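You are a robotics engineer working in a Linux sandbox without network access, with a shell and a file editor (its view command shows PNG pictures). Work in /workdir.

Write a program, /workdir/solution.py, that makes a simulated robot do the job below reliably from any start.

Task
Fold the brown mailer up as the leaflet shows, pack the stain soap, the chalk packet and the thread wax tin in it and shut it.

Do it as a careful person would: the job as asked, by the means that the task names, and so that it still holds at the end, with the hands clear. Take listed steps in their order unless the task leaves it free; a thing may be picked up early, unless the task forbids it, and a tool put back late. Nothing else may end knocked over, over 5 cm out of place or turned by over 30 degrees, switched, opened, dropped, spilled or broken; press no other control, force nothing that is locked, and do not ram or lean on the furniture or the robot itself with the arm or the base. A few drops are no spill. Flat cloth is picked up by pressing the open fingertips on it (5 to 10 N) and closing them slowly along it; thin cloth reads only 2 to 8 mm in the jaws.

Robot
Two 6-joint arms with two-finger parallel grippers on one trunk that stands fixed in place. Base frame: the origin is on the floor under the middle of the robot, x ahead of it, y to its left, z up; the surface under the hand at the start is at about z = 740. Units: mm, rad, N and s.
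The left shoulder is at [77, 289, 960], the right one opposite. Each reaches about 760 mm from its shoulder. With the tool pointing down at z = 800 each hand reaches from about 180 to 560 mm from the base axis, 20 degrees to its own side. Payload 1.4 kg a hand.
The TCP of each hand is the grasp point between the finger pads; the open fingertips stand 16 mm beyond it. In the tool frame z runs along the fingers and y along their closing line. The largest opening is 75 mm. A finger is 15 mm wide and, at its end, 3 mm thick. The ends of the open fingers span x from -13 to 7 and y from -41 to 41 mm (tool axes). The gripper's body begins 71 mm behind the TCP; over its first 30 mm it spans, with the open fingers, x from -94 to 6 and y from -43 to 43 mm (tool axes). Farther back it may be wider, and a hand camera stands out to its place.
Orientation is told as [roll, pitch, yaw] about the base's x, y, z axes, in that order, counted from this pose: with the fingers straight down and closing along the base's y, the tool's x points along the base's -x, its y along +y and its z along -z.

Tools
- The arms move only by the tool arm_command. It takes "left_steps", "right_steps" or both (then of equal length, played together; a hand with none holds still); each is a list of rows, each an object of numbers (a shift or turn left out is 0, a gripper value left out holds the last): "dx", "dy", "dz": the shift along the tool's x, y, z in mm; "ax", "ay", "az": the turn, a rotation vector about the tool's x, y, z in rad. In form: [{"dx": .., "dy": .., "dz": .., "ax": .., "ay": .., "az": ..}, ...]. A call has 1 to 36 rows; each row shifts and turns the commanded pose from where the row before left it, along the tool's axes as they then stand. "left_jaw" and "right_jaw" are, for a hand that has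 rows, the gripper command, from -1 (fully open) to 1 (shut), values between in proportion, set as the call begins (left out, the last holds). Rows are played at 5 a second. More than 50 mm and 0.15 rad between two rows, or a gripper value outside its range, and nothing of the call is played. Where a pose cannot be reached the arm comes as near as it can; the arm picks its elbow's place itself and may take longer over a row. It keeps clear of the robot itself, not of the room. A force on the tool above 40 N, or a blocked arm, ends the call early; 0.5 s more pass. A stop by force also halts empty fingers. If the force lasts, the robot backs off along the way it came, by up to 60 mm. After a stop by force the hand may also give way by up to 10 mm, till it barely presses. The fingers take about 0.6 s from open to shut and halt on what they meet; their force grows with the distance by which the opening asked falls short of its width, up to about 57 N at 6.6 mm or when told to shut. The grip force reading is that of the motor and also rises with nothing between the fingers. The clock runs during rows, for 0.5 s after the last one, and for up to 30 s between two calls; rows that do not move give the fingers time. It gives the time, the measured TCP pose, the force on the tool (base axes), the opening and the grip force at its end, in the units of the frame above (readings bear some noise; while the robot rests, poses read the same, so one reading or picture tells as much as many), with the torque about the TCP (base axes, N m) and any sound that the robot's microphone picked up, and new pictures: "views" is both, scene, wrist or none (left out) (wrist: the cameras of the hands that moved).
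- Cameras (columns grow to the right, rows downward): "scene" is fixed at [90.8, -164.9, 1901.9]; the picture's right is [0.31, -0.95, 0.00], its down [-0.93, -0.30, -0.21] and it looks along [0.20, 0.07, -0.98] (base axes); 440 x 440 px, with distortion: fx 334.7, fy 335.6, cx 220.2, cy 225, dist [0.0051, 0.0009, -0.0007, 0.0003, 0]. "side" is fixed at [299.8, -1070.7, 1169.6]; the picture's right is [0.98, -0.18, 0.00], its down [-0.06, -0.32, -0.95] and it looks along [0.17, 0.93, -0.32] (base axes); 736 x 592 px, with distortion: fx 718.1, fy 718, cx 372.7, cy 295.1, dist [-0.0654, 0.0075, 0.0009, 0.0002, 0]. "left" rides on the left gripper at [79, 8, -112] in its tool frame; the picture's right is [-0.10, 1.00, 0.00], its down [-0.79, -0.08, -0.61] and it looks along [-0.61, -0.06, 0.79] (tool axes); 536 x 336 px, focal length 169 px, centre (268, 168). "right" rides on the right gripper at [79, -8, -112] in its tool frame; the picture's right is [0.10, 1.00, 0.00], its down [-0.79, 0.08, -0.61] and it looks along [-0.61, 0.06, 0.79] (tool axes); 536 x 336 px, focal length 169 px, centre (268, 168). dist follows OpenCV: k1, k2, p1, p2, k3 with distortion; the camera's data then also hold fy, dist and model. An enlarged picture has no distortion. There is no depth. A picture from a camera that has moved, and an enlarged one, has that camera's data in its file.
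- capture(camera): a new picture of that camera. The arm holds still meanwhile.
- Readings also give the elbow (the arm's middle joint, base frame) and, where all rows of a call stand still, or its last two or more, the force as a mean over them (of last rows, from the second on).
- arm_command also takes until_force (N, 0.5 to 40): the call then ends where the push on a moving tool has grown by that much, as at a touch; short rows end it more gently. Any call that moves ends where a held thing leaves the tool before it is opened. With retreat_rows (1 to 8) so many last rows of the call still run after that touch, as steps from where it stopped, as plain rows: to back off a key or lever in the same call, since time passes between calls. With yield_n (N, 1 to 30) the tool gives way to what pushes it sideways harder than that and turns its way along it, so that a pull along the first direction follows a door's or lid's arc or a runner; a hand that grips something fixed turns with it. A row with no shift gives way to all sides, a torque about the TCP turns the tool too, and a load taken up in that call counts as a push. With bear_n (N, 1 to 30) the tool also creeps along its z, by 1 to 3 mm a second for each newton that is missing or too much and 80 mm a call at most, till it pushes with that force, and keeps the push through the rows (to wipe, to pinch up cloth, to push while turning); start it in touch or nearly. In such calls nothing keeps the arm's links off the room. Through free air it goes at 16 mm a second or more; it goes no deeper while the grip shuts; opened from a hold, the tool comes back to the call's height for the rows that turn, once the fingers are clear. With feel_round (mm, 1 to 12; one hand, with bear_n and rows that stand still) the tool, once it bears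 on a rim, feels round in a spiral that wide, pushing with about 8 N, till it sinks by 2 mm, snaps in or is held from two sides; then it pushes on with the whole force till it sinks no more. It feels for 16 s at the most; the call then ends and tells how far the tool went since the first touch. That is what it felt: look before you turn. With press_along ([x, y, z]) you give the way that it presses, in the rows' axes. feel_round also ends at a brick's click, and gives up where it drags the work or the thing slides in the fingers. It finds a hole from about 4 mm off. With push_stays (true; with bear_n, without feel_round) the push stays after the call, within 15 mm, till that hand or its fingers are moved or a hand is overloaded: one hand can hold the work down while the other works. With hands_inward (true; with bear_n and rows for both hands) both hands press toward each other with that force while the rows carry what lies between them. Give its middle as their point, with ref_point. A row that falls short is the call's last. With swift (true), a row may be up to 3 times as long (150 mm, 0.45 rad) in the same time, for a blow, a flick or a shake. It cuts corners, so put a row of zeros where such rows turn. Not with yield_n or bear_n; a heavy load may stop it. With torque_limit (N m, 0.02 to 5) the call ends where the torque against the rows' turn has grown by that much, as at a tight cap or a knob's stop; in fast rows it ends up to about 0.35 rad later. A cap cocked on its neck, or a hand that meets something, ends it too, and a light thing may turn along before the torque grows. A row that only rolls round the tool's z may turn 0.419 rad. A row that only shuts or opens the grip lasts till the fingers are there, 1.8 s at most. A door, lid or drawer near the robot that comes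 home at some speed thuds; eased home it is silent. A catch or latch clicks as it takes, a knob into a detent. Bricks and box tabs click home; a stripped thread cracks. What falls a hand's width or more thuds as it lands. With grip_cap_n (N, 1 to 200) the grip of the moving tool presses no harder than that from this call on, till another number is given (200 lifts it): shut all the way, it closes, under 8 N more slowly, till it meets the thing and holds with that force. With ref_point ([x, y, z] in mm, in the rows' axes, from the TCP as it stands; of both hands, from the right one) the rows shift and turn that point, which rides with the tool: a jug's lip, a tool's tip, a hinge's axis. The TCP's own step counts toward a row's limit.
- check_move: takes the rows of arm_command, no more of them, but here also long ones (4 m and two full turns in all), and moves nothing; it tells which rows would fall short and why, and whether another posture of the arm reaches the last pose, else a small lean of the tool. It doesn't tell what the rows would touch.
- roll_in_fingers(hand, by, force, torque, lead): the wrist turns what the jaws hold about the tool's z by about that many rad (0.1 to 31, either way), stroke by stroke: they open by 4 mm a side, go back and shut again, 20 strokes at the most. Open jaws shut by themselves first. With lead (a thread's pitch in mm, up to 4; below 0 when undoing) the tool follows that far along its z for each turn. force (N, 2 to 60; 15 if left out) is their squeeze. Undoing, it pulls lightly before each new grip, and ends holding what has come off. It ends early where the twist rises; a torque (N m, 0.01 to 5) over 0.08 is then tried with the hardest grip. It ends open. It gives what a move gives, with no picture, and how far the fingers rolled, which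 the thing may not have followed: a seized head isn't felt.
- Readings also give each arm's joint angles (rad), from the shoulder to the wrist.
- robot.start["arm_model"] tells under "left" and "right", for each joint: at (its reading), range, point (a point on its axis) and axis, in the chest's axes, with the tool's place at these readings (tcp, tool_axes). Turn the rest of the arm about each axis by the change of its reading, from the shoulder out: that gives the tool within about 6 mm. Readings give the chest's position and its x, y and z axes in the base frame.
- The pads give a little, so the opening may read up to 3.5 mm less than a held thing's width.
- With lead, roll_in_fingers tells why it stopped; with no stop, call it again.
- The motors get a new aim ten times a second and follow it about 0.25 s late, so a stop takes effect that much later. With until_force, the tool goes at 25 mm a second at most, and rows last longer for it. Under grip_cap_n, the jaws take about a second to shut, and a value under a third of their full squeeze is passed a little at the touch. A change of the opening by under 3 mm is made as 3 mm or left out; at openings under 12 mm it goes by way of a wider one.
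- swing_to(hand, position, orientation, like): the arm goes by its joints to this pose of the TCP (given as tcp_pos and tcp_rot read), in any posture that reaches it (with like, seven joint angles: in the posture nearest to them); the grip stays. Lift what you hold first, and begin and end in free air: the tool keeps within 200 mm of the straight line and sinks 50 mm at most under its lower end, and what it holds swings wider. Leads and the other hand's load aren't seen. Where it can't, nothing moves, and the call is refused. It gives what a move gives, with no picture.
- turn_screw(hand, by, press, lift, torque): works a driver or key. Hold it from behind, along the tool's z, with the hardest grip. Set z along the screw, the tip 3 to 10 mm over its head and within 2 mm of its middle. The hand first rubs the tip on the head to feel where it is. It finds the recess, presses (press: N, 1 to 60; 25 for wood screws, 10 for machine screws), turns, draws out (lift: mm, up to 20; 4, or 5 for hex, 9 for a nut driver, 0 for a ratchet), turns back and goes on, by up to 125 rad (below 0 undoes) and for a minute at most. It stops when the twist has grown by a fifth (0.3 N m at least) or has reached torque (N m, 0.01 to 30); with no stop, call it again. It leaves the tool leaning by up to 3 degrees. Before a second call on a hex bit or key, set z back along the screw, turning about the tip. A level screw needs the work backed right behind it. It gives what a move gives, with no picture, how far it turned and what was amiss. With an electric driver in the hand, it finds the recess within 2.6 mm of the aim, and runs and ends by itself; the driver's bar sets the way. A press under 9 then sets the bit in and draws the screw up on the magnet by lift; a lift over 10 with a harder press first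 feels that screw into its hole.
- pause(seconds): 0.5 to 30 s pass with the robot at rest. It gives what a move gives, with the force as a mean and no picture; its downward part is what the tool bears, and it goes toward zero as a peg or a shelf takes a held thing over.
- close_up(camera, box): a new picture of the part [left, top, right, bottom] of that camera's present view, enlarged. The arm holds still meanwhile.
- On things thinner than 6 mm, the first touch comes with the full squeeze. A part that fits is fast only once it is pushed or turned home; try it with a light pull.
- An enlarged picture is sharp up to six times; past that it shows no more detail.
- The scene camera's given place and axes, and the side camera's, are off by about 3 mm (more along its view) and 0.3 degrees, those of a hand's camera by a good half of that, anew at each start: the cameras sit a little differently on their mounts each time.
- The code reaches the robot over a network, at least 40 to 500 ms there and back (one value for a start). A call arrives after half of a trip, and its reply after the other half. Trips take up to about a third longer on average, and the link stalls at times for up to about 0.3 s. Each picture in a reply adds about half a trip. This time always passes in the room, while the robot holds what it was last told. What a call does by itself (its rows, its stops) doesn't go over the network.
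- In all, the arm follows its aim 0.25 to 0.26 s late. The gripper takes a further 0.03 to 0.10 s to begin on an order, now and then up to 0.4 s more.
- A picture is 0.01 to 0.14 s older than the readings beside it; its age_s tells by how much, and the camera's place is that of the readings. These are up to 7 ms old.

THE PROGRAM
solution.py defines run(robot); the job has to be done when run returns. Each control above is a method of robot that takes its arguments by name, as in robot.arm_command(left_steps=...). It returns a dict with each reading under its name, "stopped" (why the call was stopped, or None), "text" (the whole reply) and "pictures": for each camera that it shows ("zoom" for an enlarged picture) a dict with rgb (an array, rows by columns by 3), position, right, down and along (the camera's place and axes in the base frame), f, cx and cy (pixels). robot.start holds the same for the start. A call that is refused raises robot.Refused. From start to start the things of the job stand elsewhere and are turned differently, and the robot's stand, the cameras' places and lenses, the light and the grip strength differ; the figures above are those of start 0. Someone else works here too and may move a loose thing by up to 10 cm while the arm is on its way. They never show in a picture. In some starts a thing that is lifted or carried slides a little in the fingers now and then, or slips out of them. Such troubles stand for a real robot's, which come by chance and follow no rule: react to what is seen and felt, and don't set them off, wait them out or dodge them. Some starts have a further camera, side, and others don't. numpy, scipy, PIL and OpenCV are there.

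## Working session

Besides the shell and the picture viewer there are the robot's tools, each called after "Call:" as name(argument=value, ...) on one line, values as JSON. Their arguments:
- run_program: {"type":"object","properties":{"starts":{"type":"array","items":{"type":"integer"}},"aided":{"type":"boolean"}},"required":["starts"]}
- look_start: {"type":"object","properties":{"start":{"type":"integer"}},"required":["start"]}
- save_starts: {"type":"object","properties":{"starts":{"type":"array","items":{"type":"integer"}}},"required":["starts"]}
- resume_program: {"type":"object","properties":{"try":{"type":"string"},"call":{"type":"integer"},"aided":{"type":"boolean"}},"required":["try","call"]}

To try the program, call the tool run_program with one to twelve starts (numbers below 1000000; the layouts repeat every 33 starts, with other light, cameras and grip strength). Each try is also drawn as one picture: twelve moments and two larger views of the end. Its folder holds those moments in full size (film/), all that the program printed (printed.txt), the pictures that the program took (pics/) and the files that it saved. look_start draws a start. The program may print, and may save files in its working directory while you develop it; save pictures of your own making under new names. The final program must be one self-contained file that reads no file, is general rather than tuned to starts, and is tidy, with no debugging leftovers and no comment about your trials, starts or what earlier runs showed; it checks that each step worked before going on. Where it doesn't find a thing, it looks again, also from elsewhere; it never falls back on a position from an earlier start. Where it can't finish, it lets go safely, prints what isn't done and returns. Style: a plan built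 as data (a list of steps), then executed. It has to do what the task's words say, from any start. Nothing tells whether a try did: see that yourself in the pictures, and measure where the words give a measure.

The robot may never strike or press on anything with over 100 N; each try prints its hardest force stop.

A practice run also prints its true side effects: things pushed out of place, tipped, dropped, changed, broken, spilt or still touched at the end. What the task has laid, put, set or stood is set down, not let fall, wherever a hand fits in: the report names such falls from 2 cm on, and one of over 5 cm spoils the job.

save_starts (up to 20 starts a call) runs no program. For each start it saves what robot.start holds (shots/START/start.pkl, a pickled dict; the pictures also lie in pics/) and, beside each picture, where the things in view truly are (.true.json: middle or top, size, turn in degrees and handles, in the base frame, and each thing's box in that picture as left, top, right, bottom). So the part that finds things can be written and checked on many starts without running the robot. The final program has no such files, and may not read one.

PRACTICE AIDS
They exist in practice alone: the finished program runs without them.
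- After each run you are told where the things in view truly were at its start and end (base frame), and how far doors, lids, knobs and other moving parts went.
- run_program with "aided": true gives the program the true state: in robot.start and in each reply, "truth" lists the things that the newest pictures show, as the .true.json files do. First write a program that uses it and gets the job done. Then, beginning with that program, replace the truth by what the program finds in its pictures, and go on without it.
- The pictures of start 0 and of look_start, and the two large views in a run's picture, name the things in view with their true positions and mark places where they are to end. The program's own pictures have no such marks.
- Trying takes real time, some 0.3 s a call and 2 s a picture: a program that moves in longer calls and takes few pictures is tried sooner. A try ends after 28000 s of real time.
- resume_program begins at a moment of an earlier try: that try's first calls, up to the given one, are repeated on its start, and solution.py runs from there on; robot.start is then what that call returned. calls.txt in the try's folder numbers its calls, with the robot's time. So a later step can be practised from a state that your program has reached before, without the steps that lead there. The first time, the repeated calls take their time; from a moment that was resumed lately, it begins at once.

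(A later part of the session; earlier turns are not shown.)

```bash
cd /workdir; ls; wc -l src/*; cat src/10_base.py src/20_mailer.py src/25_items.py
```

```text
build.py
dry.py
drys.sh
exp
last.sh
lg.sh
mont.py
old
pics
runs
shots
sm.sh
solution.py
src
start0
tools
v
  102 src/10_base.py
   84 src/20_mailer.py
   21 src/25_items.py
  189 src/30_vision.py
   83 src/32_shape.py
   64 src/35_find.py
  303 src/40_arm.py
  320 src/50_job.py
  182 src/60_items.py
  383 src/70_fold.py
   26 src/80_plan.py
   32 src/90_run.py
 1789 total
"""Folds a roll-end mailer from its flat blank, packs three things in it and shuts it.

Units are mm, N and degrees; joint angles and rotation vectors are in rad.
"""
import re
from collections import namedtuple
from itertools import product

import cv2
import numpy as np
from scipy.optimize import least_squares

TABLE = 740.0
HANDS = ("left", "right")
CAMERAS = ("scene", *HANDS)
X, Y, Z = np.eye(3)


class Failed(Exception):
    """A step could not be done."""


# ---------------------------------------------------------------- geometry

def vec(*v):
    return np.array(v, float)


def unit(v):
    return np.asarray(v, float) / np.linalg.norm(v)


def rot(v):
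    """Rotation matrix of a rotation vector."""
    return cv2.Rodrigues(np.asarray(v, float))[0]


def rotvec(m):
    v = vec(m[2, 1] - m[1, 2], m[0, 2] - m[2, 0], m[1, 0] - m[0, 1]) / 2
    s, c = np.linalg.norm(v), (np.trace(m) - 1) / 2
    if c < -0.99:
        return cv2.Rodrigues(m)[0].ravel()
    return v if s < 1e-9 else v / s * np.arctan2(s, c)


def turn(axis, degrees):
    return rot(np.asarray(axis, float) * np.radians(degrees))


def wrap(degrees):
    return (degrees + 180) % 360 - 180


class Pose:
    """A rigid placement: position p and rotation r."""

    def __init__(self, p=(0, 0, 0), r=np.eye(3)):
        self.p, self.r = np.array(p, float), np.array(r, float)

    def __mul__(self, other):
        return Pose(self.p + self.r @ other.p, self.r @ other.r)

    def __call__(self, points):
        return np.asarray(points, float) @ self.r.T + self.p

    def inverse(self):
        return Pose(-self.r.T @ self.p, self.r.T)

    def shifted(self, by):
        return Pose(self.p + by, self.r)

    def nudged(self, twist):
        return Pose(self.p + twist[:3], rot(twist[3:]) @ self.r)

    def twist_to(self, other):
        return np.r_[other.p - self.p, rotvec(other.r @ self.r.T)]

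    @property
    def yaw(self):
        return azimuth(self.r[:, 0])


def hinge(point, axis, degrees):
    r = turn(axis, degrees)
    return Pose(point - r @ point, r)


def on_table(x, y, yaw):
    return Pose((x, y, TABLE), turn(Z, yaw))


def azimuth(v):
    return np.degrees(np.arctan2(v[1], v[0]))


def spaced(first, last, step):
    """Evenly spaced values from first to last, at most a step apart."""
    return np.linspace(first, last, max(1, int(np.ceil(abs(last - first) / step))) + 1)


def cuboid(low, high):
    return np.array(list(product(*zip(low, high))), float)


# ---------------------------------------------------------------- the mailer
# Its frame lies on the table under the middle of the floor panel: x runs to
# the right side wall, y to the back wall. Outlines are those of the flat blank.

CARD = 3.0


def _mirrored(outline):
    return [(-x, y) for x, y in outline[::-1]]


def _panels():
    """name -> (parent, point on the crease, axis of folding up, outline)"""
    front = [(0, -119.6), (5.5, -121), (9.7, -125.3), (11, -130.5), (100.2, -130.5), (100.2, -61.5)]
    tuck = [(87.4, 250), (87.4, 291.5), (85.8, 299.6), (80.6, 307), (73.8, 311.4), (65.7, 313)]
    ear = [(100.2, 64.9), (153.5, 64.9), (157.4, 68.7), (157.4, 112.7), (132, 126.5), (100.2, 128.3)]
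    panels = {
        "floor": (None, None, None, [(103.3, -61.5), (103.3, 61.5), (-103.3, 61.5), (-103.3, -61.5)]),
        "front": ("floor", (0, -61.5), -X, front + _mirrored(front[1:])),
        "back": ("floor", (0, 61.5), X, [(100.2, 61.5), (100.2, 130.6), (-100.2, 130.6), (-100.2, 61.5)]),
        "lid": ("back", (0, 130.6), X, [(92.6, 130.6), (92.6, 250), (-92.6, 250), (-92.6, 130.6)]),
        "tuck": ("lid", (0, 250), X, tuck + _mirrored(tuck)),
    }
    sided = {
        "front ear": ("front", 100, [(x, -y) for x, y in ear[::-1]]),
        "back ear": ("back", 100, ear),
        "wing": ("lid", 92.3, [(92.6, 133.7), (101, 134.8), (111, 138.3), (121, 145), (133, 157),
                               (143, 169.4), (151.9, 183.8), (151.9, 222.4), (92.6, 243.8)]),
        "outer": ("floor", 103.3, [(103.3, -62.8), (172.4, -62.8), (172.4, 62.8), (103.3, 62.8)]),
        "top": ("{} outer", 172.4, [(172.4, -59), (179.2, -58.8), (179.2, 58.8), (172.4, 59)]),
        "inner": ("{} top", 179.2, [(179.2, -58.8), (246, -55.7), (246, -44.3), (249, -42), (249, -22.5),
                                    (246, -20.2), (246, 20.2), (249, 22.5), (249, 42), (246, 44.3),
                                    (246, 55.7), (179.2, 58.8)]),
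    }
    for side, sign in (("left", -1), ("right", 1)):
        for name, (parent, x, outline) in sided.items():
            panels[f"{side} {name}"] = (parent.format(side), (sign * x, 0), -sign * Y,
                                        outline if sign > 0 else _mirrored(outline))
    return panels


PANELS = _panels()


def panel_poses(base, angles):
    """Where each panel's part of the flat blank lies with the creases at these angles."""
    poses = {"floor": base}
    for name, (parent, point, axis, _) in PANELS.items():
        if parent:
            poses[name] = poses[parent] * hinge(vec(*point, CARD / 2), axis, angles.get(name, 0))
    return poses


def rim_samples(outline, spacing):
    """Points along a counter-clockwise outline, with their outward normals."""
    points, normals = [], []
    for a, b in zip(outline, outline[1:] + outline[:1]):
        a, b = vec(*a, 0), vec(*b, 0)
        length = np.linalg.norm(b - a)
        if length > 6:
            n = max(1, int(length / spacing))
            along = (b - a) / length
            points += [a + along * (1.5 + (length - 3) * (i + 0.5) / n) for i in range(n)]
            normals += [np.cross(along, Z)] * n
    return np.array(points).reshape(-1, 3), np.array(normals).reshape(-1, 3)


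def _blank_rim():
    polygons = [np.array(p[3], np.float32) for p in PANELS.values()]
    samples = [rim_samples(p[3], 4) for p in PANELS.values()]
    points, normals = (np.concatenate(s) for s in zip(*samples))
    free = [all(cv2.pointPolygonTest(g, tuple(p[:2]), False) < 0 for g in polygons)
            for p in points + 5 * normals]
    return points[free] + CARD * Z, normals[free]


BLANK_RIM = _blank_rim()


def apart(a, b):
    """How far the blank's rim shifts at most between two poses."""
    return np.abs(a(BLANK_RIM[0]) - b(BLANK_RIM[0])).max()


# ---------------------------------------------------------------- the things to pack
# A thing's frame lies under its middle with x along its length. Colours are ranges of the log ratios of red and
# of blue to green. It is set down at `spot` in the mailer's frame, by a hand that leans and rolls clear of the walls.

Item = namedtuple("Item", "name length width height red blue spot lean roll")

SOAP = Item("stain soap", 72, 46, 18, (-0.34, 0.0), (-1.0, -0.33), (-55, 4), 30, 18)
CHALK = Item("chalk packet", 56, 50, 17, (-1.5, -0.2), (0.22, 1.5), (3, -16), 21, 0)
TIN = Item("thread wax tin", 52, 52, 17, (0.55, 2.5), (-0.5, 0.3), (57, 24), 38, -20)
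ITEMS = (SOAP, CHALK, TIN)


def gap_to(item, pose, points):
    """How far points lie outside a thing's footprint."""
    d = np.abs(pose.inverse()(points)[..., :2])
    if item.length == item.width:
        return np.linalg.norm(d, axis=-1) - item.width / 2
    d = d - vec(item.length, item.width) / 2
    return np.linalg.norm(np.maximum(d, 0), axis=-1) + np.minimum(d.max(-1), 0)
```

```bash
cd /workdir; cat src/40_arm.py src/50_job.py
```

```text
# ---------------------------------------------------------------- the arms

TIP = Pose((0, 0, 16))
DOWN = np.diag([-1.0, 1.0, -1.0])
JOINTS = [0, 1, 3, 4, 5, 6]


class Arm:
    """One arm's kinematics, its calibration and what it was last told.

    Poses are those of the point between the fingertips.
    """

    PLAY = np.radians([0.23, 0.07, 0.03, 0.05, 0.09, 0.07])
    SAG = np.radians([0, 0.04, 0.05, 0.6, 1.05, 0])
    STIFFNESS = vec(80, 80, 80, 10, 10, 10)
    BIAS = np.radians([0, -0.4, -0.1, -0.2, 0, 0])
    # joint zeros, base shift, base tilt, camera shift, camera turn, extra sag
    SPREAD = np.r_[0.02, 0.02, 0.02, 0.04, 0.04, 0.04, 12, 8, 5, 0.01, 0.025, [1.7] * 3, [0.004] * 3, 0.001, 0.005]

    def __init__(self, name, start):
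        self.name = name
        model = start["arm_model"][name]
        self.zero = np.array(model["at"])[JOINTS]
        self.low, self.high = np.array(model["range"])[JOINTS].T
        chest = Pose(start["chest position"], np.array(start["chest axes"]).T)
        self.points = chest(np.array(model["point"])[JOINTS])
        self.axes = np.array([unit(chest.r @ a) for a in np.array(model["axis"])[JOINTS]])
        u, _, v = np.linalg.svd(np.array(model["tool_axes"]).T)
        self.home = chest * Pose(model["tcp"], u @ v) * TIP
        self.errors = np.zeros(len(self.SPREAD))
        self.sightings = []
        self.read(start)
        self.mount = self.nominal(self.q).inverse() * View(start["pictures"][name]).pose
        self.stand()

    def stand(self):
        """Take the arm as it stands for what it is told."""
        self.aim, self.sent = self.q.copy(), self.q.copy()
        self.way, self.trim, self.push = np.zeros((3, 6))
        self.goal = self.pose()

    def read(self, reply):
        self.q = np.array(reply[self.name + "_joint angles"])[JOINTS]
        self.width = reply[self.name + "_grip_width"]
        self.force = np.array(reply[self.name + "_wrist_force"])

    def chain(self, q):
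        """The tip's pose, and the joints' points and axes."""
        p, r, points, axes = np.zeros(3), np.eye(3), [], []
        for point, axis, angle in zip(self.points, self.axes, q - self.zero):
            o, a = p + r @ point, r @ axis
            step = rot(a * angle)
            p, r = o + step @ (p - o), step @ r
            points.append(o)
            axes.append(a)
        return Pose(p, r) * self.home, np.array(points), np.array(axes)

    def nominal(self, q):
        return self.chain(q)[0]

    def weight(self, q):
        """The torque of the arm's own weight on each joint."""
        tip, points, axes = self.chain(q)
        masses = np.array([(points[1] + points[2]) / 2, (points[2] + points[3]) / 2, points[4], tip((-40, 0, -126))])
        carried = np.array([[0, 0, 0, 0], [1.2, 1, 0.7, 0.8], [0, 1, 0.7, 0.8], [0, 0, 0.7, 0.8],
                            [0, 0, 0, 0.8], [0, 0, 0, 0.8]])
        levers = carried @ masses - carried.sum(1)[:, None] * points
        return -0.00981 * (levers[:, 1] * axes[:, 0] - levers[:, 0] * axes[:, 1])

    def true(self, q, play=0, errors=None, weight=None):
        """Where the tip really is at these readings."""
        e = self.errors if errors is None else errors
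        weight = self.weight(q) if weight is None else weight
        sag = (self.SAG + vec(0, e[17], 0, e[18], 0, 0)) * weight
        tip = self.nominal(q + e[:6] + sag - self.PLAY * play)
        tilt = rot(vec(e[9], e[10], 0))
        return Pose(self.points[0] + e[6:9] + tilt @ (tip.p - self.points[0]), tilt @ tip.r)

    def play(self):
        return np.clip((self.sent - self.q) / vec(0.004, 0.01, 0.01, 0.01, 0.01, 0.01), -1, 1)

    def strain(self):
        """The torque that each joint surely puts on the world, beyond its friction."""
        lag, drag = self.sent - self.q - self.BIAS, self.drag(self.q)
        return self.STIFFNESS * (lag - np.clip(lag, -drag, drag))

    def pose(self):
        return self.true(self.q, self.play(), weight=self.weight(self.q) - self.strain())

    def torques(self, q, push):
        return self.jacobian(q).T @ push / 1000

    def bearable(self, q, push):
        """As much of a push as leaves no joint so far behind its command that the arm counts as blocked."""
        return push / max(1, (np.abs(self.torques(q, push)) / self.STIFFNESS + self.drag(q)).max() / 0.155)

    def lens(self, errors=None):
        e = self.errors if errors is None else errors
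        return self.mount.nudged(e[11:17])

    def jacobian(self, q):
        tip, points, axes = self.chain(q)
        return np.vstack([np.cross(axes, tip.p - points).T, axes.T])

    def solve(self, pose, q, push=np.zeros(6), margin=0.07):
        """The readings near q at which the tip is at this pose, or None."""
        for _ in range(25):
            miss = self.true(q, weight=self.weight(q) - self.torques(q, push)).twist_to(pose)
            if np.abs(miss[:3]).max() < 0.05 and np.abs(miss[3:]).max() < 3e-4:
                return q if (q > self.low + margin).all() and (q < self.high - margin).all() and q[2] > 0.35 else None
            step = np.linalg.lstsq(self.jacobian(q), miss, rcond=None)[0]
            q = q + step * min(1, 0.4 / np.abs(step).max())
        return None

    def slack(self, pose):
        """How many degrees the joints stay off their limits at this pose; below zero where the hand cannot go."""
        q = self.solve(pose, self.zero)
        x, _, z = pose([(87, 0, -136), (-44, 0, -100), (-44, 0, -212)]).T
        if q is None or (np.hypot(np.maximum(x - 135, 0), np.maximum(np.abs(z - 900) - 25, 0)) < (50, 75, 65)).any():
            return -1
        return np.degrees(min((q - self.low).min(), (self.high - q).min(), q[2] - 0.25))

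    def drag(self, q):
        """By how much each joint trails its command for friction."""
        return np.radians([0.25, np.clip(0.175 * self.weight(q)[1] - 0.3, 0.5, 2), 0.9, 0.8, 0.85, 0.85])

    def command(self):
        """The joint command that brings the arm to rest at its aim."""
        spring = self.torques(self.aim, self.push) / self.STIFFNESS
        return self.aim + self.drag(self.aim) * self.way + self.trim + self.BIAS + spring

    def learn(self, lens, information):
        """Refit the calibration with one more measured pose of the hand's camera."""
        spread = 0.3 * np.linalg.inv(information) + np.diag(np.repeat((0.5, 0.0015), 3) ** 2)
        self.sightings.append((self.q, self.play(), self.weight(self.q), lens,
                               np.linalg.cholesky(np.linalg.inv(spread)).T))

        def misses(scaled):
            e = scaled * self.SPREAD
            return np.concatenate([scaled] + [w @ (self.true(q, play, e, weight) * self.lens(e)).twist_to(seen)
                                              for q, play, weight, seen, w in self.sightings])

        fit = least_squares(misses, self.errors / self.SPREAD, loss="soft_l1", f_scale=2, max_nfev=12)
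        self.errors = fit.x * self.SPREAD
        self.goal = self.true(self.aim)


def between(start, waypoints, step, angle):
    """Poses from start through the waypoints, at most step mm and angle rad apart."""
    poses = []
    for goal in waypoints:
        twist = start.twist_to(goal)
        n = max(1, int(np.ceil(max(np.linalg.norm(twist[:3]) / step, np.linalg.norm(twist[3:]) / angle) - 1e-6)))
        poses += [start.nudged(twist * (i + 1) / n) for i in range(n)]
        start = goal
    return poses


class Waypoint(namedtuple("Waypoint", "pose wrench")):
    """A pose of the fingertips, and the force and torque (N mm) that they are to put on the world there."""

    def __new__(cls, pose, force=(0, 0, 0), torque=(0, 0, 0)):
        return super().__new__(cls, pose, np.r_[force, torque].astype(float))

    def shifted(self, by):
        return Waypoint(self.pose.shifted(by))


class Body:
    """Moves the two arms and takes pictures."""

    def __init__(self, robot):
        self.robot = robot
        self.arms = {h: Arm(h, robot.start) for h in HANDS}
        self.lenses = {camera: View(robot.start["pictures"][camera]) for camera in CAMERAS}
        self.overhead = self.lenses["scene"].pose
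        self.clicks = 0

    def call(self, control, **arguments):
        reply = getattr(self.robot, control)(**arguments)
        self.clicks += str(reply.get("heard")).count("click")
        return reply

    def play(self, commands, jaws=None, rest=0, **options):
        """Send joint commands, one list for each hand that moves, as rows."""
        n = max(len(c) for c in commands.values()) + rest
        commands = {h: c + c[-1:] * (n - len(c)) for h, c in commands.items()}
        tracks = {h: [self.arms[h].nominal(q) * TIP.inverse() for q in [self.arms[h].sent] + c] for h, c in commands.items()}
        rows, sources, passed = {h: [] for h in commands}, [], {h: [self.arms[h].sent] for h in commands}
        for i in range(n):
            parts = max(len(between(t[i], [t[i + 1]], 48, 0.145)) for t in tracks.values())
            sources += [i] * parts
            for h, t in tracks.items():
                poses = [t[i].nudged(t[i].twist_to(t[i + 1]) * k / parts) for k in range(parts + 1)]
                passed[h] += list(np.linspace(passed[h][-1], commands[h][i], parts + 1)[1:])
                for a, b in zip(poses, poses[1:]):
                    step = a.inverse() * b
                    rows[h].append(dict(zip(("dx", "dy", "dz", "ax", "ay", "az"),
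                                            np.r_[step.p, rotvec(step.r)].tolist())))
        grips = {h + "_jaw": float(np.clip(1 - opening / 37.5, -1, 1)) for h, opening in (jaws or {}).items()}
        for i in range(0, len(sources), 36):
            reply = self.call("arm_command", **{h + "_steps": r[i:i + 36] for h, r in rows.items()}, **grips, **options)
            for arm in self.arms.values():
                arm.read(reply)
            let_go = re.search(r"row (\d+).*held thing left", reply["stopped"] or "")
            short = re.search(r"(left|right) hand out of reach.*?row (\d+).*?short by ([\d.]+)", reply["text"])
            if let_go:
                told, done = {h: [arm.sent] for h, arm in self.arms.items()}, sources[min(i + int(let_go[1]), len(sources)) - 1]
                for arm in self.arms.values():
                    arm.sent = arm.q.copy()
                return self.play({**told, **{h: c[done:] for h, c in commands.items()}}, jaws, 1, **options)
            if reply["stopped"]:
                for arm in self.arms.values():
                    arm.stand()
                raise Failed(f"an arm was {reply['stopped'].split(';')[0]}")
            if short:
                row = i + int(short[2])
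                for h in commands:
                    length = np.linalg.norm([rows[h][row - 1][axis] for axis in ("dx", "dy", "dz")])
                    missing = min(1, float(short[3]) / (length + 0.1)) * (h == short[1])
                    self.arms[h].stand()
                    self.arms[h].sent = passed[h][row] + missing * (passed[h][row - 1] - passed[h][row])
                raise Failed(f"the {short[1]} hand has come to the end of its reach")
        for h, c in commands.items():
            self.arms[h].sent = c[-1]

    def drive(self, plans, **options):
        """Play each hand's list of (joint angles, pose, wrench)."""
        commands = {h: [] for h in plans}
        for h, plan in plans.items():
            arm = self.arms[h]
            for q, arm.goal, arm.push in plan:
                arm.way = np.clip(arm.way + (q - arm.aim) / 0.004, -1, 1)
                arm.trim = arm.trim * np.exp(-np.abs(q - arm.aim).max() / 0.9)
                arm.aim = q
                commands[h].append(arm.command())
        self.play(commands, **options)

    def travel(self, ways, **options):
        """Take each hand by its joints through poses in free air."""
        plans = {}
        for h, waypoints in ways.items():
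            arm, plans[h] = self.arms[h], []
            q = arm.aim
            for goal, _ in waypoints:
                end = arm.solve(goal, arm.zero)
                if end is None:
                    raise Failed(f"the {h} hand cannot reach {goal.p.round()}")
                n = int(np.abs(end - q).max() / 0.1) + 1
                plans[h] += [(q + (end - q) * t, goal, np.zeros(6)) for t in np.arange(1, n + 1) / n]
                q = end
        self.drive(plans, **options)

    def move(self, ways, step=25, **options):
        """Take each hand straight from waypoint to waypoint."""
        plans = {}
        for h, waypoints in ways.items():
            arm, plans[h] = self.arms[h], []
            q, pose, push = arm.aim, arm.goal, arm.push
            for goal, force in waypoints:
                twist = pose.twist_to(goal)
                n = int(np.ceil(max(np.linalg.norm(twist[:3]) / step, np.linalg.norm(twist[3:]) / 0.1,
                                    np.linalg.norm((force - push)[:3]) / 3, 1e-3)))
                for t in np.arange(1, n + 1) / n:
                    wrench = arm.bearable(q, push + (force - push) * t)
                    q = arm.solve(pose.nudged(twist * t), q, wrench)
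                    if q is None:
                        raise Failed(f"the {h} hand cannot reach {goal.p.round()}")
                    plans[h].append((q, pose.nudged(twist * t), wrench))
                pose, push = goal, force
        self.drive(plans, **options)

    def follow(self, hand, waypoints, step=10, gain=0.7, most=3, **options):
        """Take a hand through its waypoints, making up at each for what it missed, with at most so many newtons."""
        arm = self.arms[hand]
        for waypoint in waypoints:
            self.move({hand: [waypoint]}, step, **options)
            lag = np.linalg.solve(arm.jacobian(arm.q), arm.pose().twist_to(arm.goal))
            limit = most * vec(0.5, 0.5, 0.4, 0.25, 0.2, 0.06) / arm.STIFFNESS + arm.drag(arm.aim)
            arm.trim = np.clip(arm.trim + gain * lag, -limit, limit)

    def grip(self, hand, opening, rest=3, **options):
        self.play({hand: [self.arms[hand].sent]}, {hand: opening}, rest, **options)

    def camera(self, name):
        return self.overhead if name == "scene" else self.arms[name].pose() * self.arms[name].lens()

    def view(self, camera, points=None):
        """A new picture: the whole of it, or an enlarged part that holds these points."""
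        if points is None:
            reply, name = self.call("capture", camera=camera), camera
        else:
            whole = self.lenses[camera]
            uv, size = whole.project(points, self.camera(camera)), vec(*whole.rgb.shape[1::-1])
            low, high = np.clip(uv.min(0), 0, size), np.clip(uv.max(0), 0, size)
            half = np.maximum((high - low) / 2, size / 12)
            middle = np.clip((low + high) / 2, half, size - half)
            box = np.r_[middle - half, middle + half].astype(int).tolist()
            reply, name = self.call("close_up", camera=camera, box=box), "zoom"
        return View(reply["pictures"][name], self.camera(camera))
< truncated lines 304-329 >
...f leaning(hand, outward, backward, camera=-90):
    """`pointing` as the right hand would, with the camera towards an azimuth; the left hand's is the mirror image."""
    return pointing(side(hand) * outward, backward, turn(Z, camera) @ X * (side(hand), 1, 1))


def from_shoulder(hand, points):
    return np.asarray(points)[..., :2] - (60, -300 * side(hand))


def natural(hand, point):
    """The pose in which a hand reaches a point most easily."""
    out = from_shoulder(hand, point)
    return Pose(point, facing(azimuth(out), max(20, (np.linalg.norm(out) - 440) / 4.5), azimuth(out)))


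def along(value, table):
    """Interpolates the row of a table whose first column has this value."""
    table = np.array(table, float)
    return [np.interp(value, table[:, 0], column) for column in table.T[1:]]


# ---------------------------------------------------------------- where the mailer goes

MIDDLE = vec(0, 55, 0)


def _press_spots():
    polygons = [np.array(p[3], np.float32) for p in PANELS.values()]
    return np.array([(x, y, CARD) for x in range(-225, 226, 15) for y in range(-112, 300, 15)
                     if max(cv2.pointPolygonTest(g, (x, y), True) for g in polygons) > 8
                     and np.linalg.norm(BLANK_RIM[0] - (x, y, CARD), axis=1).min() > 28])


PRESS_SPOTS = _press_spots()


def slide_path(start, goal, turning):
    """Poses of the blank while it turns about its middle and that middle goes straight."""
    a, b = start(MIDDLE), goal(MIDDLE)
    n = int(max(abs(turning) / 4, np.linalg.norm(b - a) / 10)) + 1
    return [on_table(*(a + (b - a) * t)[:2], start.yaw + turning * t) * Pose(-MIDDLE) for t in np.arange(n + 1) / n]


def crowding(table, poses):
    """A cost that grows as the flat blank comes near other things."""
    rims = np.array([pose(BLANK_RIM[0][::4]) for pose in poses])
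    return (np.maximum(0, 40 - table.room(rims).min(1)) ** 2).sum()


def raising_place(table):
    """Where the blank lies while its front and back walls are raised: askew, so that each hand reaches one of them."""
    x = np.clip(table.low[0] + 80, 378, 400)
    places = {(dx, dy): on_table(x - dx, dy - 20, -28) for dx, dy in product((0, 10), range(0, 81, 10))}
    return places[min(places, key=lambda d: np.hypot(*d) + crowding(table, [places[d]]))]


def working_place(table):
    """Where the mailer stands for the rest of the job: square in front of the robot."""
    return on_table(np.interp(table.low[0], (150, 200, 310, 350), (375, 395, 395, 425)), 0, -90)


def plan_slide(table, start, goal):
    """The blank's best path from start to goal, straight or by way of a place with room to turn."""
    short = wrap(goal.yaw - start.yaw)
    paths = []
    for turning in [short] + [short - 360 * np.sign(short)] * int(abs(short) > 100):
        paths.append(slide_path(start, goal, turning))
        for x, y, share in product(range(0, 81, 40), range(-40, 121, 40), (0, 0.5)):
            via = on_table(max(350, table.low[0] + 110) + x, y, start.yaw + share * turning) * Pose(-MIDDLE)
            paths.append(slide_path(start, via, share * turning) + slide_path(via, goal, (1 - share) * turning)[1:])
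    return min(paths, key=lambda path: crowding(table, path) + 30 * len(path))


# ---------------------------------------------------------------- the job

def sight_pose(hand, x, y, z, yaw, lean, towards):
    """A pose given for the left hand; the right hand's is the mirror image."""
    s = -side(hand)
    return Pose((x, s * y, z), facing(s * yaw, lean, s * towards))


WATCH = (280, 250, 1040, -45, 35, -45)
ASIDE = (180, 520, 970, 30, 5, 30)


class Work:
    """What is known of the scene, and the moves that all steps share. Points are in the mailer's frame."""

    def __init__(self, robot):
        self.body = Body(robot)
        self.arms = self.body.arms
        self.box, self.table = None, None
        self.shape = dict.fromkeys(PANELS, 0)
        self.places, self.latched = {}, set()

    def park(self, sight=WATCH, hands=HANDS):
        poses = {h: sight_pose(h, *sight) for h in hands}
        ways = {h: [Waypoint(pose)] for h, pose in poses.items() if np.linalg.norm(self.arms[h].goal.p - pose.p) > 15}
        if ways:
            self.body.travel(ways, jaws=dict.fromkeys(ways, 75), rest=1)

    def around(self, margin, flat=()):
        """Points that enclose the mailer, also if some of its creases should be flat."""
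        points = [corners(name, pose, 0) for shape in (self.shape, {**self.shape, **dict.fromkeys(flat, 0)})
                  for name, pose in panel_poses(self.box, shape).items()]
        return (np.concatenate(points)[:, None] + cuboid((-margin, -margin, 0), (margin, margin, 0))).reshape(-1, 3)

    def look(self, *creases):
        """Find the mailer and measure these creases, and those of its walls and lid that may have given way."""
        watched = [name for name in (("lid",) if self.latched else ("front", "back", "lid")) if self.shape[name]]
        watched += [name for name in PANELS if "ear" in name and PANELS[name][0] in watched]
        loose = [name for name in PANELS if name in creases or name in watched]
        expected = self.box
        for sight, margin in ((WATCH, 45), (WATCH, 100), (ASIDE, 200)):
            self.park(sight)
            self.views = [self.body.view("scene", self.around(margin, creases))]
            found, share = search_mailer(self.views[0], self.box, self.shape, 44, margin + 90)
            if share > 0.5:
                moved, self.box = np.linalg.norm(found.p - self.box.p), found
                if moved < margin:
                    break
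        else:
            raise Failed("the mailer is not to be seen")
        self.box = fit_mailer(self.views[0], self.box, self.shape, loose)
        if loose:
            self.park()
            self.views += [self.body.view(hand, self.around(25, creases)) for hand in HANDS]
            guesses = [self.box, expected] if 3 < apart(self.box, expected) < 40 else [self.box]
            self.box, self.shape = fit_shape(self.views, guesses, self.shape, loose)

    def tip(self, point, r, finger=(0, 0, 0), force=(0, 0, 0)):
        """The waypoint that puts a point of the fingers at a point with a force."""
        pose, force = self.box * Pose(point, r) * Pose(-np.asarray(finger)), self.box.r @ force
        return Waypoint(pose, force, np.cross(pose.r @ finger, force))

    def panel(self, name, angles={}):
        return panel_poses(Pose(), {**self.shape, **angles})[name]

    def against(self, name, spot, angles, r, finger=(0, 0, 0), across=0, inward=0):
        """The waypoint that pushes a spot of a panel's outer face, across the panel and towards its crease."""
        pose = self.panel(name, angles)
        point = pose(spot)
        point[2] = max(point[2], 0)
        return self.tip(point, r, finger, pose.r @ (across * Z + inward * np.cross(PANELS[name][2], Z)))

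    def where(self, hand, finger=(0, 0, 0)):
        return self.box.inverse()(self.arms[hand].pose()(finger))

    def hold(self, hand, point, r, force=20):
        """Press a flat panel on the table with shut fingertips."""
        point = vec(*point, CARD)
        self.body.travel({hand: [self.tip(point - 90 * r[:, 2] + 30 * Z, r)]}, jaws={hand: 0})
        self.body.move({hand: [self.tip(point + 20 * Z, r), self.tip(point + 4 * Z, r),
                               self.tip(point, r, force=-force * Z)]}, step=15)

    def on_front(self, hand, angle, force=0, back=0):
        """The waypoint at which the fingers stand astride the front wall and press it on the table."""
        r = leaning(hand, -24, 90 - angle, 0)
        return self.tip(self.panel("front", {"front": angle})((58 * side(hand), -104, 1.5)) - back * r[:, 2], r, force=-force * Z)

    def pinch_front(self, hand, force):
        """Take the front wall between the fingers, set it upright and press the mailer on the table by it."""
        gate = self.on_front(hand, 87).shifted(self.box.r @ (120 * side(hand), -15, 110))
        self.body.travel({hand: [gate, self.on_front(hand, 87, back=70)]}, jaws={hand: 44})
        self.body.follow(hand, [self.on_front(hand, 87, back=back) for back in (40, 15, 0)])
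        self.body.grip(hand, 0)
        if not 0.8 < self.arms[hand].width < 6:
            raise Failed("the front wall is not between the fingers")
        self.body.move({hand: [self.on_front(hand, 87, force)]})
        self.shape["front"] = 87

    def withdraw(self, hand, by=90, opening=None):
        """Take the load off, open the fingers if told to, and draw back along them."""
        rest = Waypoint(self.arms[hand].goal)
        if opening:
            self.body.move({hand: [rest]}, step=5)
            self.body.grip(hand, opening, grip_cap_n=200)
        self.body.move({hand: [rest, rest.shifted(12 * Z), rest.shifted(12 * Z - by * rest.pose.r[:, 2])]}, rest=2)

    def let_go(self):
        """After a trouble: take the load off both hands, free the fingers and draw them back."""
        for hand in sorted(HANDS, key=lambda h: np.linalg.norm(self.arms[h].push[:3])):
            arm = self.arms[hand]
            if arm.goal.p[2] < TABLE + 200:
                try:
                    self.withdraw(hand, 70, min(75, arm.width + 25) if 0.8 < arm.width else None)
                except (Failed, self.body.robot.Refused) as trouble:
                    print(f"The {hand} hand does not draw back freely: {trouble}.")

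    def catch(self, hand, edge, inward, r, finger):
        """Set a fingertip on the table outside a flat panel's edge and slide it in; whether it met the edge."""
        edge = vec(*edge, 0)
        for gap in (5, 8, 11):
            start = edge - gap * inward
            self.body.move({hand: [self.tip(start + 25 * Z, r, finger), self.tip(start + 8 * Z, r, finger)]}, step=15)
            self.body.move({hand: [self.tip(start, r, finger), self.tip(start, r, finger, -4 * Z)]}, step=3)
            landed = self.where(hand, finger)
            goal = landed + inward * ((edge - landed) @ inward)
            self.body.move({hand: [self.tip(landed, r, finger, 1.5 * inward - 4 * Z),
                                   self.tip(goal, r, finger, 3 * inward - 4 * Z),
                                   self.tip(goal, r, finger, 5 * inward - 4 * Z)]}, step=2, rest=1)
            caught = self.where(hand, finger)
            if (edge - landed) @ inward > -1 and (caught - edge) @ inward < 6 and caught[2] - landed[2] < 2:
                return True
            self.body.move({hand: [self.tip(caught - 12 * inward + 3 * Z, r, finger)]})
        return False


# ---- getting ready

SIGHTS = [(330, 200, 900, 0, 10, -30), (360, 120, 830, -70, 10, -60), (300, 90, 850, -120, 25, -90),
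          (400, 60, 820, 20, 35, 0), (380, 0, 830, -40, 35, -100), (280, 60, 820, 40, 5, 0),
          (380, 180, 810, -20, 25, -120)]
CLOSE_SIGHTS = [(400, 150, 800, -10, 45, -85), (400, 20, 810, 80, 25, -40), (440, 90, 830, -90, 30, -30),
                (360, 60, 800, -25, 45, -35), WATCH]


def survey(work):
    """Find the blank and the table, and correct the overhead camera's pose by the blank."""
    work.park(ASIDE)
    whole = work.body.view("scene")
    rough, share = search_mailer(whole, on_table(450, 0, 0), work.shape, 180, 300)
    if share < 0.5:
        raise Failed("the blank is not in the picture")
    view = work.body.view("scene", rough(cuboid((-270, -150, 0), (270, 330, 0))))
    given = view.pose = work.body.lenses["scene"].pose
    fit_to_blank(view, rough, 12)
    seen = given * view.pose.inverse() * rough
    middle = seen(MIDDLE)
    middle = given.p + (middle - given.p) * (TABLE - given.p[2]) / (middle[2] - given.p[2])
    work.box = on_table(*middle[:2], seen.yaw) * Pose(-MIDDLE)
    view.pose = given
    fit_to_blank(view, work.box, 5, (4, 0.005))
    whole.pose = work.body.overhead = view.pose
    work.table = Table(whole, work.box)
    found = {item: find_item(whole, item, work.table.low, work.table.high, tolerance=16) for item in ITEMS}
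    work.places = {item: pose for item, pose in found.items() if pose}


def calibrate(work, hand, sights):
    """Learn where a hand truly is from its camera's pictures of the flat blank."""
    arm, before = work.arms[hand], work.box
    known, errors = list(arm.sightings), arm.errors
    for pose in [sight_pose(hand, *sight) for sight in sights]:
        if arm.solve(pose, arm.zero) is None:
            continue
        work.body.travel({hand: [Waypoint(pose)]}, rest=2)
        view = work.body.view(hand)
        agree, information = fit_to_blank(view, work.box, 25 if len(arm.sightings) < 3 else 12)
        if agree > 50:
            arm.learn(view.pose, information)
    work.look()
    if apart(work.box, before) > 5:
        arm.sightings, arm.errors = known, errors
        raise Failed("the blank moved while it served as the reference")
    if len(arm.sightings) < 3:
        raise Failed(f"the {hand} hand's camera does not see the blank")


def slide_stroke(work, path):
    """Press on the flat blank with both hands and take it as far along a path as they reach."""
    tracks = np.array([pose(PRESS_SPOTS) for pose in path])
    room = {}
    for h in HANDS:
        out = np.linalg.norm(from_shoulder(h, tracks), axis=-1)
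        room[h] = np.minimum.reduce([590 - out, out - 250, tracks[..., 0] - max(work.table.low[0] + 25, 300),
                                     150 - np.linalg.norm(tracks - tracks[0], axis=-1)])
    spans = np.linalg.norm(PRESS_SPOTS[:, None] - PRESS_SPOTS, axis=-1) - 200
    across = tracks[:, :, None, 1] - tracks[:, None, :, 1] - 180
    margin = np.minimum(np.minimum(room["left"][:, :, None], room["right"][:, None]), np.minimum(spans, across))
    margin = np.minimum.accumulate(margin)
    last = int((margin.max((1, 2)) >= 0).sum()) - 1
    if last < 1:
        raise Failed("the blank is out of reach")
    ways = {h: tracks[:last + 1, i] for h, i in zip(HANDS, np.unravel_index(margin[last].argmax(), spans.shape))}

    def at(hand, point, height=0, force=(0, 0, 0)):
        return Waypoint(natural(hand, point).shifted(height * Z), force)

    work.body.travel({h: [at(h, w[0], 60)] for h, w in ways.items()}, jaws=dict.fromkeys(HANDS, 0))
    work.body.move({h: [at(h, w[0], 10), at(h, w[0], 0, -10 * Z)] for h, w in ways.items()}, step=12)
    work.body.move({h: [at(h, p, 0, 5 * unit(d) - 10 * Z) for p, d in zip(w, np.gradient(w, axis=0))]
                    for h, w in ways.items()}, step=40)
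    work.body.move({h: [at(h, w[-1], 0, -8 * Z), at(h, w[-1], 5), at(h, w[-1], 60)] for h, w in ways.items()})
    work.box = path[last]


def slide_blank(work):
    goal = raising_place(work.table)
    for _ in range(12):
        if np.linalg.norm(work.box.p - goal.p) < 15 and abs(wrap(work.box.yaw - goal.yaw)) < 4:
            return
        slide_stroke(work, plan_slide(work.table, work.box, goal))
        work.look()
    raise Failed("the blank does not slide into place")
```

```bash
cd /workdir; sed -n 1,30p src/50_job.py; cat src/60_items.py src/80_plan.py src/90_run.py
```

```text
# ---------------------------------------------------------------- ways to hold the hands

def facing(yaw, lean=0, towards=0):
    """A tool orientation: fingers down and turned by yaw, then leant so that the tips lead towards an azimuth."""
    return turn(turn(Z, towards) @ -Y, lean) @ turn(Z, yaw) @ DOWN


def pointing(lean_x, lean_y, camera):
    """A tool orientation whose tips lead by these angles along x and y, with the hand's camera towards a direction."""
    z = unit((np.tan(np.radians(lean_x)), np.tan(np.radians(lean_y)), -1))
    y = unit(np.cross(z, camera))
    return np.c_[np.cross(y, z), y, z]


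def side(hand):
    """The sign of the mailer's x on a hand's side, once the mailer faces the robot."""
    return 1 if hand == "right" else -1


def other(hand):
    return HANDS[hand == "left"]


def leaning(hand, outward, backward, camera=-90):
    """`pointing` as the right hand would, with the camera towards an azimuth; the left hand's is the mirror image."""
    return pointing(side(hand) * outward, backward, turn(Z, camera) @ X * (side(hand), 1, 1))




# ---- handling the things

GRASP_HEIGHT = 7


def spot_item(work, item):
    """Where a thing lies; if that is not known, look for it with all cameras, and with the hands moved about."""
    for sight, camera in product((WATCH, ASIDE, (330, 330, 980, 0, 15, 0)), CAMERAS):
        if work.places.get(item):
            return work.places[item]
        work.park(sight)
        work.places[item] = find_item(work.body.view(camera), item, work.table.low, work.table.high, tolerance=16)
    raise Failed(f"the {item.name} is not to be seen")


def glance(work, hand, item, near):
    """Look for a thing near a pose through a hand's camera."""
    work.places[item] = find_item(work.body.view(hand), item, near.p[:2] - 160, near.p[:2] + 160, tolerance=16)
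    return work.places[item]


def neighbours(work, item):
    return [(i, pose) for i, pose in work.places.items() if pose and i != item]


def hand_for(pose):
    return "left" if pose.p[1] > 0 else "right"


def hover(grasp):
    return Waypoint(grasp.shifted(45 * Z - 55 * grasp.r[:, 2]))


def plan_grasp(work, item, pose, packing):
    """The grasp across a thing's width: at its packing lean, or at any lean and a little askew. None if there is none."""
    if packing and pose.p[0] < 270:
        return None
    hand = hand_for(pose)
    arm, outward = work.arms[hand], azimuth(from_shoulder(hand, pose.p))
    if item.length == item.width:
        choices = [(abs(off) / 3, outward + off, 0) for off in (0, 30, -30, 60, -60)]
    else:
        quarters = (0, 90, 180, 270) if item.length < 60 else (0, 180)
        choices = [(abs(wrap(pose.yaw + quarter - outward)) / 10 + abs(skew), pose.yaw + quarter + skew, skew)
                   for quarter, skew in product(quarters, (0,) if packing else (0, 10, -10, 18, -18))]
    leans = [item.lean] if packing else [item.lean, -15, 0, 10, 20, 30, 41]
    for _, yaw, _, lean in sorted((cost + abs(lean - item.lean) / 8, yaw, skew, lean)
                                  for (cost, yaw, skew), lean in product(choices, leans)):
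        grasp = Pose(pose.p + GRASP_HEIGHT * Z, facing(yaw, lean, yaw))
        fingers = grasp([(x, y, 0) for x in (-12, 6) for y in (-44, 44)])
        if all(gap_to(i, p, fingers).min() > 3 for i, p in neighbours(work, item)) \
                and min(arm.slack(grasp), arm.slack(hover(grasp).pose)) > 8:
            return grasp
    return None


def pick(work, item, packing):
    """Take a thing after a last look through the hand's camera.

    Returns the hand and its pose in the thing's frame, or None if the thing does not lie as it was thought to.
    """
    hand, planned = hand_for(work.places[item]), plan_grasp(work, item, work.places[item], packing)
    work.park(hands=[other(hand)])
    work.body.travel({hand: [hover(planned)]}, jaws={hand: 75}, rest=1)
    pose = glance(work, hand, item, planned)
    grasp = pose and plan_grasp(work, item, pose, packing)
    if not grasp or np.linalg.norm(planned.twist_to(grasp) / np.repeat((25, 0.6), 3)) > 1:
        return None
    work.body.follow(hand, [Waypoint(grasp.shifted(up * Z - back * grasp.r[:, 2]))
                            for up, back in ((35, 20), (28, 5), (18, 0), (8, 0), (0, 0))])
    work.body.grip(hand, 0, rest=6, grip_cap_n=25)
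    check_held(work, hand, item)
    return hand, Pose(GRASP_HEIGHT * Z, turn(Z, 90 - azimuth(grasp.r[:, 1])) @ grasp.r)


def check_held(work, hand, item):
    if not item.width - 6 < work.arms[hand].width < item.width + 20:
        work.places[item] = None
        raise Failed(f"the {item.name} is not between the fingers")


def carry(work, hand, item, waypoints, step=25):
    for waypoint in waypoints:
        work.body.move({hand: [waypoint]}, step)
        check_held(work, hand, item)


def drag(work, item, swept):
    """Draw a thing that is too far off for a grasp towards the shoulder, with the fingertips on its top."""
    pose = work.places[item]
    hand = hand_for(pose)
    out = vec(*unit(from_shoulder(hand, pose.p)), 0)
    start = pose.p + item.height * Z - 8 * out
    way = pose.p - np.outer(range(0, 121, 20), out)
    for neighbour in [i for i, p in neighbours(work, item) if gap_to(i, p, way).min() < 55]:
        set_aside(work, neighbour, np.r_[swept, way + 25 * np.cross(out, Z), way - 25 * np.cross(out, Z)])
    lean = np.clip((np.linalg.norm(from_shoulder(hand, start)) - 400) / 5, 20, 58)
    r = turn(np.cross(out, Z), lean) @ facing(azimuth(out) - 90 * side(hand))
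    work.body.travel({hand: [Waypoint(Pose(start + 30 * Z - 60 * r[:, 2], r))]}, jaws={hand: 0})
    work.body.follow(hand, [Waypoint(Pose(start + h * Z - b * r[:, 2], r)) for h, b in ((20, 20), (12, 5), (6, 0))])
    work.body.move({hand: [Waypoint(Pose(start, r), -5 * Z), Waypoint(Pose(start - 120 * out, r), -5 * Z - 3 * out)]}, 8)
    work.withdraw(hand, 60)
    work.places[item] = None


def swept_points(work):
    """Points of the table that the mailer will pass over or stand on."""
    first, second = raising_place(work.table), working_place(work.table)
    poses = plan_slide(work.table, work.box, first)[::2] + slide_path(first, second, second.yaw - first.yaw)[::2]
    fingers = [first([(40, -160, 0), (-10, 350, 0)]), second([(-300, -10, 0), (300, -10, 0)])]
    return np.concatenate(fingers + [pose(np.r_[BLANK_RIM[0][::5], PRESS_SPOTS[::4]]) for pose in poses + [first, second]])


def waiting_place(work, item, hand, grip, swept):
    """A free place for a thing, where the hand that holds it can put it down and later take it for packing."""
    spots = np.array([(x, -side(hand) * y, TABLE) for x, y in product(range(290, 620, 15), range(290, 560, 15))])
    gaps = [np.linalg.norm(spots[:, None] - swept, axis=-1).min(1) - 75, work.table.room(spots) - 130,
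            work.table.inset(spots) - 50, spots[:, 0] - work.table.low[0] - 85]
    gaps += [np.linalg.norm(spots - pose.p, axis=1) - 105 for _, pose in neighbours(work, item)]
    merit = np.minimum(np.min(gaps, 0), 15) - np.abs(np.linalg.norm(from_shoulder(hand, spots), axis=1) - 350) / 30 \
        - np.linalg.norm(spots - work.places[item].p, axis=1) / 60
    for spot, askew in product(spots[np.argsort(-merit)[:60]], (0, 35, 60)):
        pose = on_table(*spot[:2], azimuth(from_shoulder(hand, spot)) + askew * side(hand))
        if work.arms[hand].slack(pose * grip) > 10 and plan_grasp(work, item, pose.shifted(-15 * X), True):
            return pose
    raise Failed(f"there is no free place for the {item.name}")


def set_aside(work, item, swept):
    """See to it that a thing lies clear of the swept points, where it can be taken for packing."""
    gap = 35
    for _ in range(7):
        pose = spot_item(work, item)
        if gap_to(item, pose, swept).min() > gap and plan_grasp(work, item, pose, True):
            return
        if plan_grasp(work, item, pose, False) is None:
            drag(work, item, swept)
        elif taken := pick(work, item, False):
            hand, grip = taken
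            place = waiting_place(work, item, hand, grip, swept)
            down, held = Waypoint(place * grip), work.arms[hand].goal
            carry(work, hand, item, [Waypoint(held.shifted(24 * Z - 8 * held.r[:, 2])), down.shifted(28 * Z)])
            carry(work, hand, item, [down.shifted(6 * Z), Waypoint(down.pose, -3 * Z)], 6)
            work.withdraw(hand, 70, 75)
            glance(work, hand, item, place)
            gap = 10
    raise Failed(f"the {item.name} does not get to a free place")


def clear_table(work):
    places = {item: spot_item(work, item) for item in ITEMS}
    swept = swept_points(work)
    for item in sorted(ITEMS, key=lambda i: np.linalg.norm(from_shoulder(hand_for(places[i]), places[i].p))):
        set_aside(work, item, swept)
    work.look()


def pack(work, item):
    """Set a thing on the mailer's floor; next to a side wall it goes down on its inner edge first."""
    for _ in range(4):
        set_aside(work, item, work.box(cuboid((-100, -60, 0), (100, 60, 0))))
        if taken := pick(work, item, True):
            break
    else:
        raise Failed(f"the {item.name} is not where a hand can take it")
    hand, grip = taken
    s, held = side(hand), work.arms[hand].goal
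    flat = Pose((*item.spot, CARD), turn(Z, 90))
    down = Waypoint(work.box * hinge(flat.p + np.sign(item.roll) * item.width / 2 * X, Y, item.roll) * flat * grip)
    beside = Waypoint(work.box * Pose((215 * s, -45, 95), flat.r) * grip)
    above = Waypoint(work.box * Pose((item.spot[0], min(item.spot[1], -15), 95), flat.r) * grip)
    carry(work, hand, item, [Waypoint(held.shifted(24 * Z)), beside, above, down.shifted(80 * Z)])
    work.body.follow(hand, [down.shifted(h * Z) for h in (65, 50, 36, 26, 14, 5)])
    check_held(work, hand, item)
    work.body.move({hand: [Waypoint(down.pose, -3 * Z)]}, 3, rest=1)
    work.body.move({hand: [down]})
    work.body.grip(hand, work.arms[hand].width + 11, grip_cap_n=200)
    work.body.move({hand: [down.shifted(25 * Z), down.shifted(90 * Z), above, beside]}, 15)
    work.places[item] = None
    work.look()


# ---------------------------------------------------------------- the plan
# A step's angles are the ranges in which its creases must be seen afterwards.

Step = namedtuple("Step", "name action arguments angles", defaults=((), {}))
UPRIGHT, SQUARE = (68, 102), (85, 103)

PLAN = [
    Step("find the blank", survey),
    *[Step(f"calibrate the {h} arm", calibrate, (h, SIGHTS)) for h in HANDS],
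    Step("clear the table round the blank", clear_table),
    Step("slide the blank within reach", slide_blank),
    *[Step(f"refine the {h} arm's calibration", calibrate, (h, CLOSE_SIGHTS)) for h in HANDS],
    Step("fold the front wall up", fold_front, (), {"front": UPRIGHT}),
    Step("raise the back wall", raise_back, (), {"back": (30, 102), "lid": (5, 45)}),
    Step("fold the back wall up", fold_back, (), {"back": UPRIGHT}),
    Step("turn the mailer to face the robot", place_mailer),
    *[Step(f"fold the {h} ears in", fold_ears, (h,), {f"{h} back ear": UPRIGHT, f"{h} front ear": UPRIGHT})
      for h in ("right", "left")],
    Step("bend the lid out of the way", open_lid, (), {"lid": (-30, 6)}),
    *[Step(f"roll the {h} side wall in", roll_side, (h,), {f"{h} outer": SQUARE}) for h in ("right", "left")],
    *[Step(f"pack the {item.name}", pack, (item,)) for item in ITEMS],
    *[Step(f"fold the {h} wing", fold_wing, (h,), {f"{h} wing": SQUARE}) for h in ("right", "left")],
    Step("fold the tuck and shut the lid", shut_lid, ("right",), {"lid": SQUARE, "tuck": (75, 115)}),
]


def check(work, step):
    work.look(*step.angles)
    for name, (low, high) in step.angles.items():
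        if not low <= work.shape[name] <= high:
            raise Failed(f"the crease of the {name} stands at {work.shape[name]:.0f} degrees")


def attempt(work, step):
    """Carry out one step and check it, beginning it anew after a trouble. Returns whether it was done."""
    for again in range(4):
        try:
            if again and work.table:
                work.look(*step.angles)
            step.action(work, *step.arguments)
            if step.angles:
                check(work, step)
            return True
        except (Failed, work.body.robot.Refused) as trouble:
            print(f"Trouble at '{step.name}': {trouble}.")
            work.let_go()
    return False


def run(robot):
    work = Work(robot)
    for index, step in enumerate(PLAN):
        if not attempt(work, step):
            print("Not done:", "; ".join(step.name for step in PLAN[index:]))
            return
    print("The mailer is folded, packed and shut.")
```

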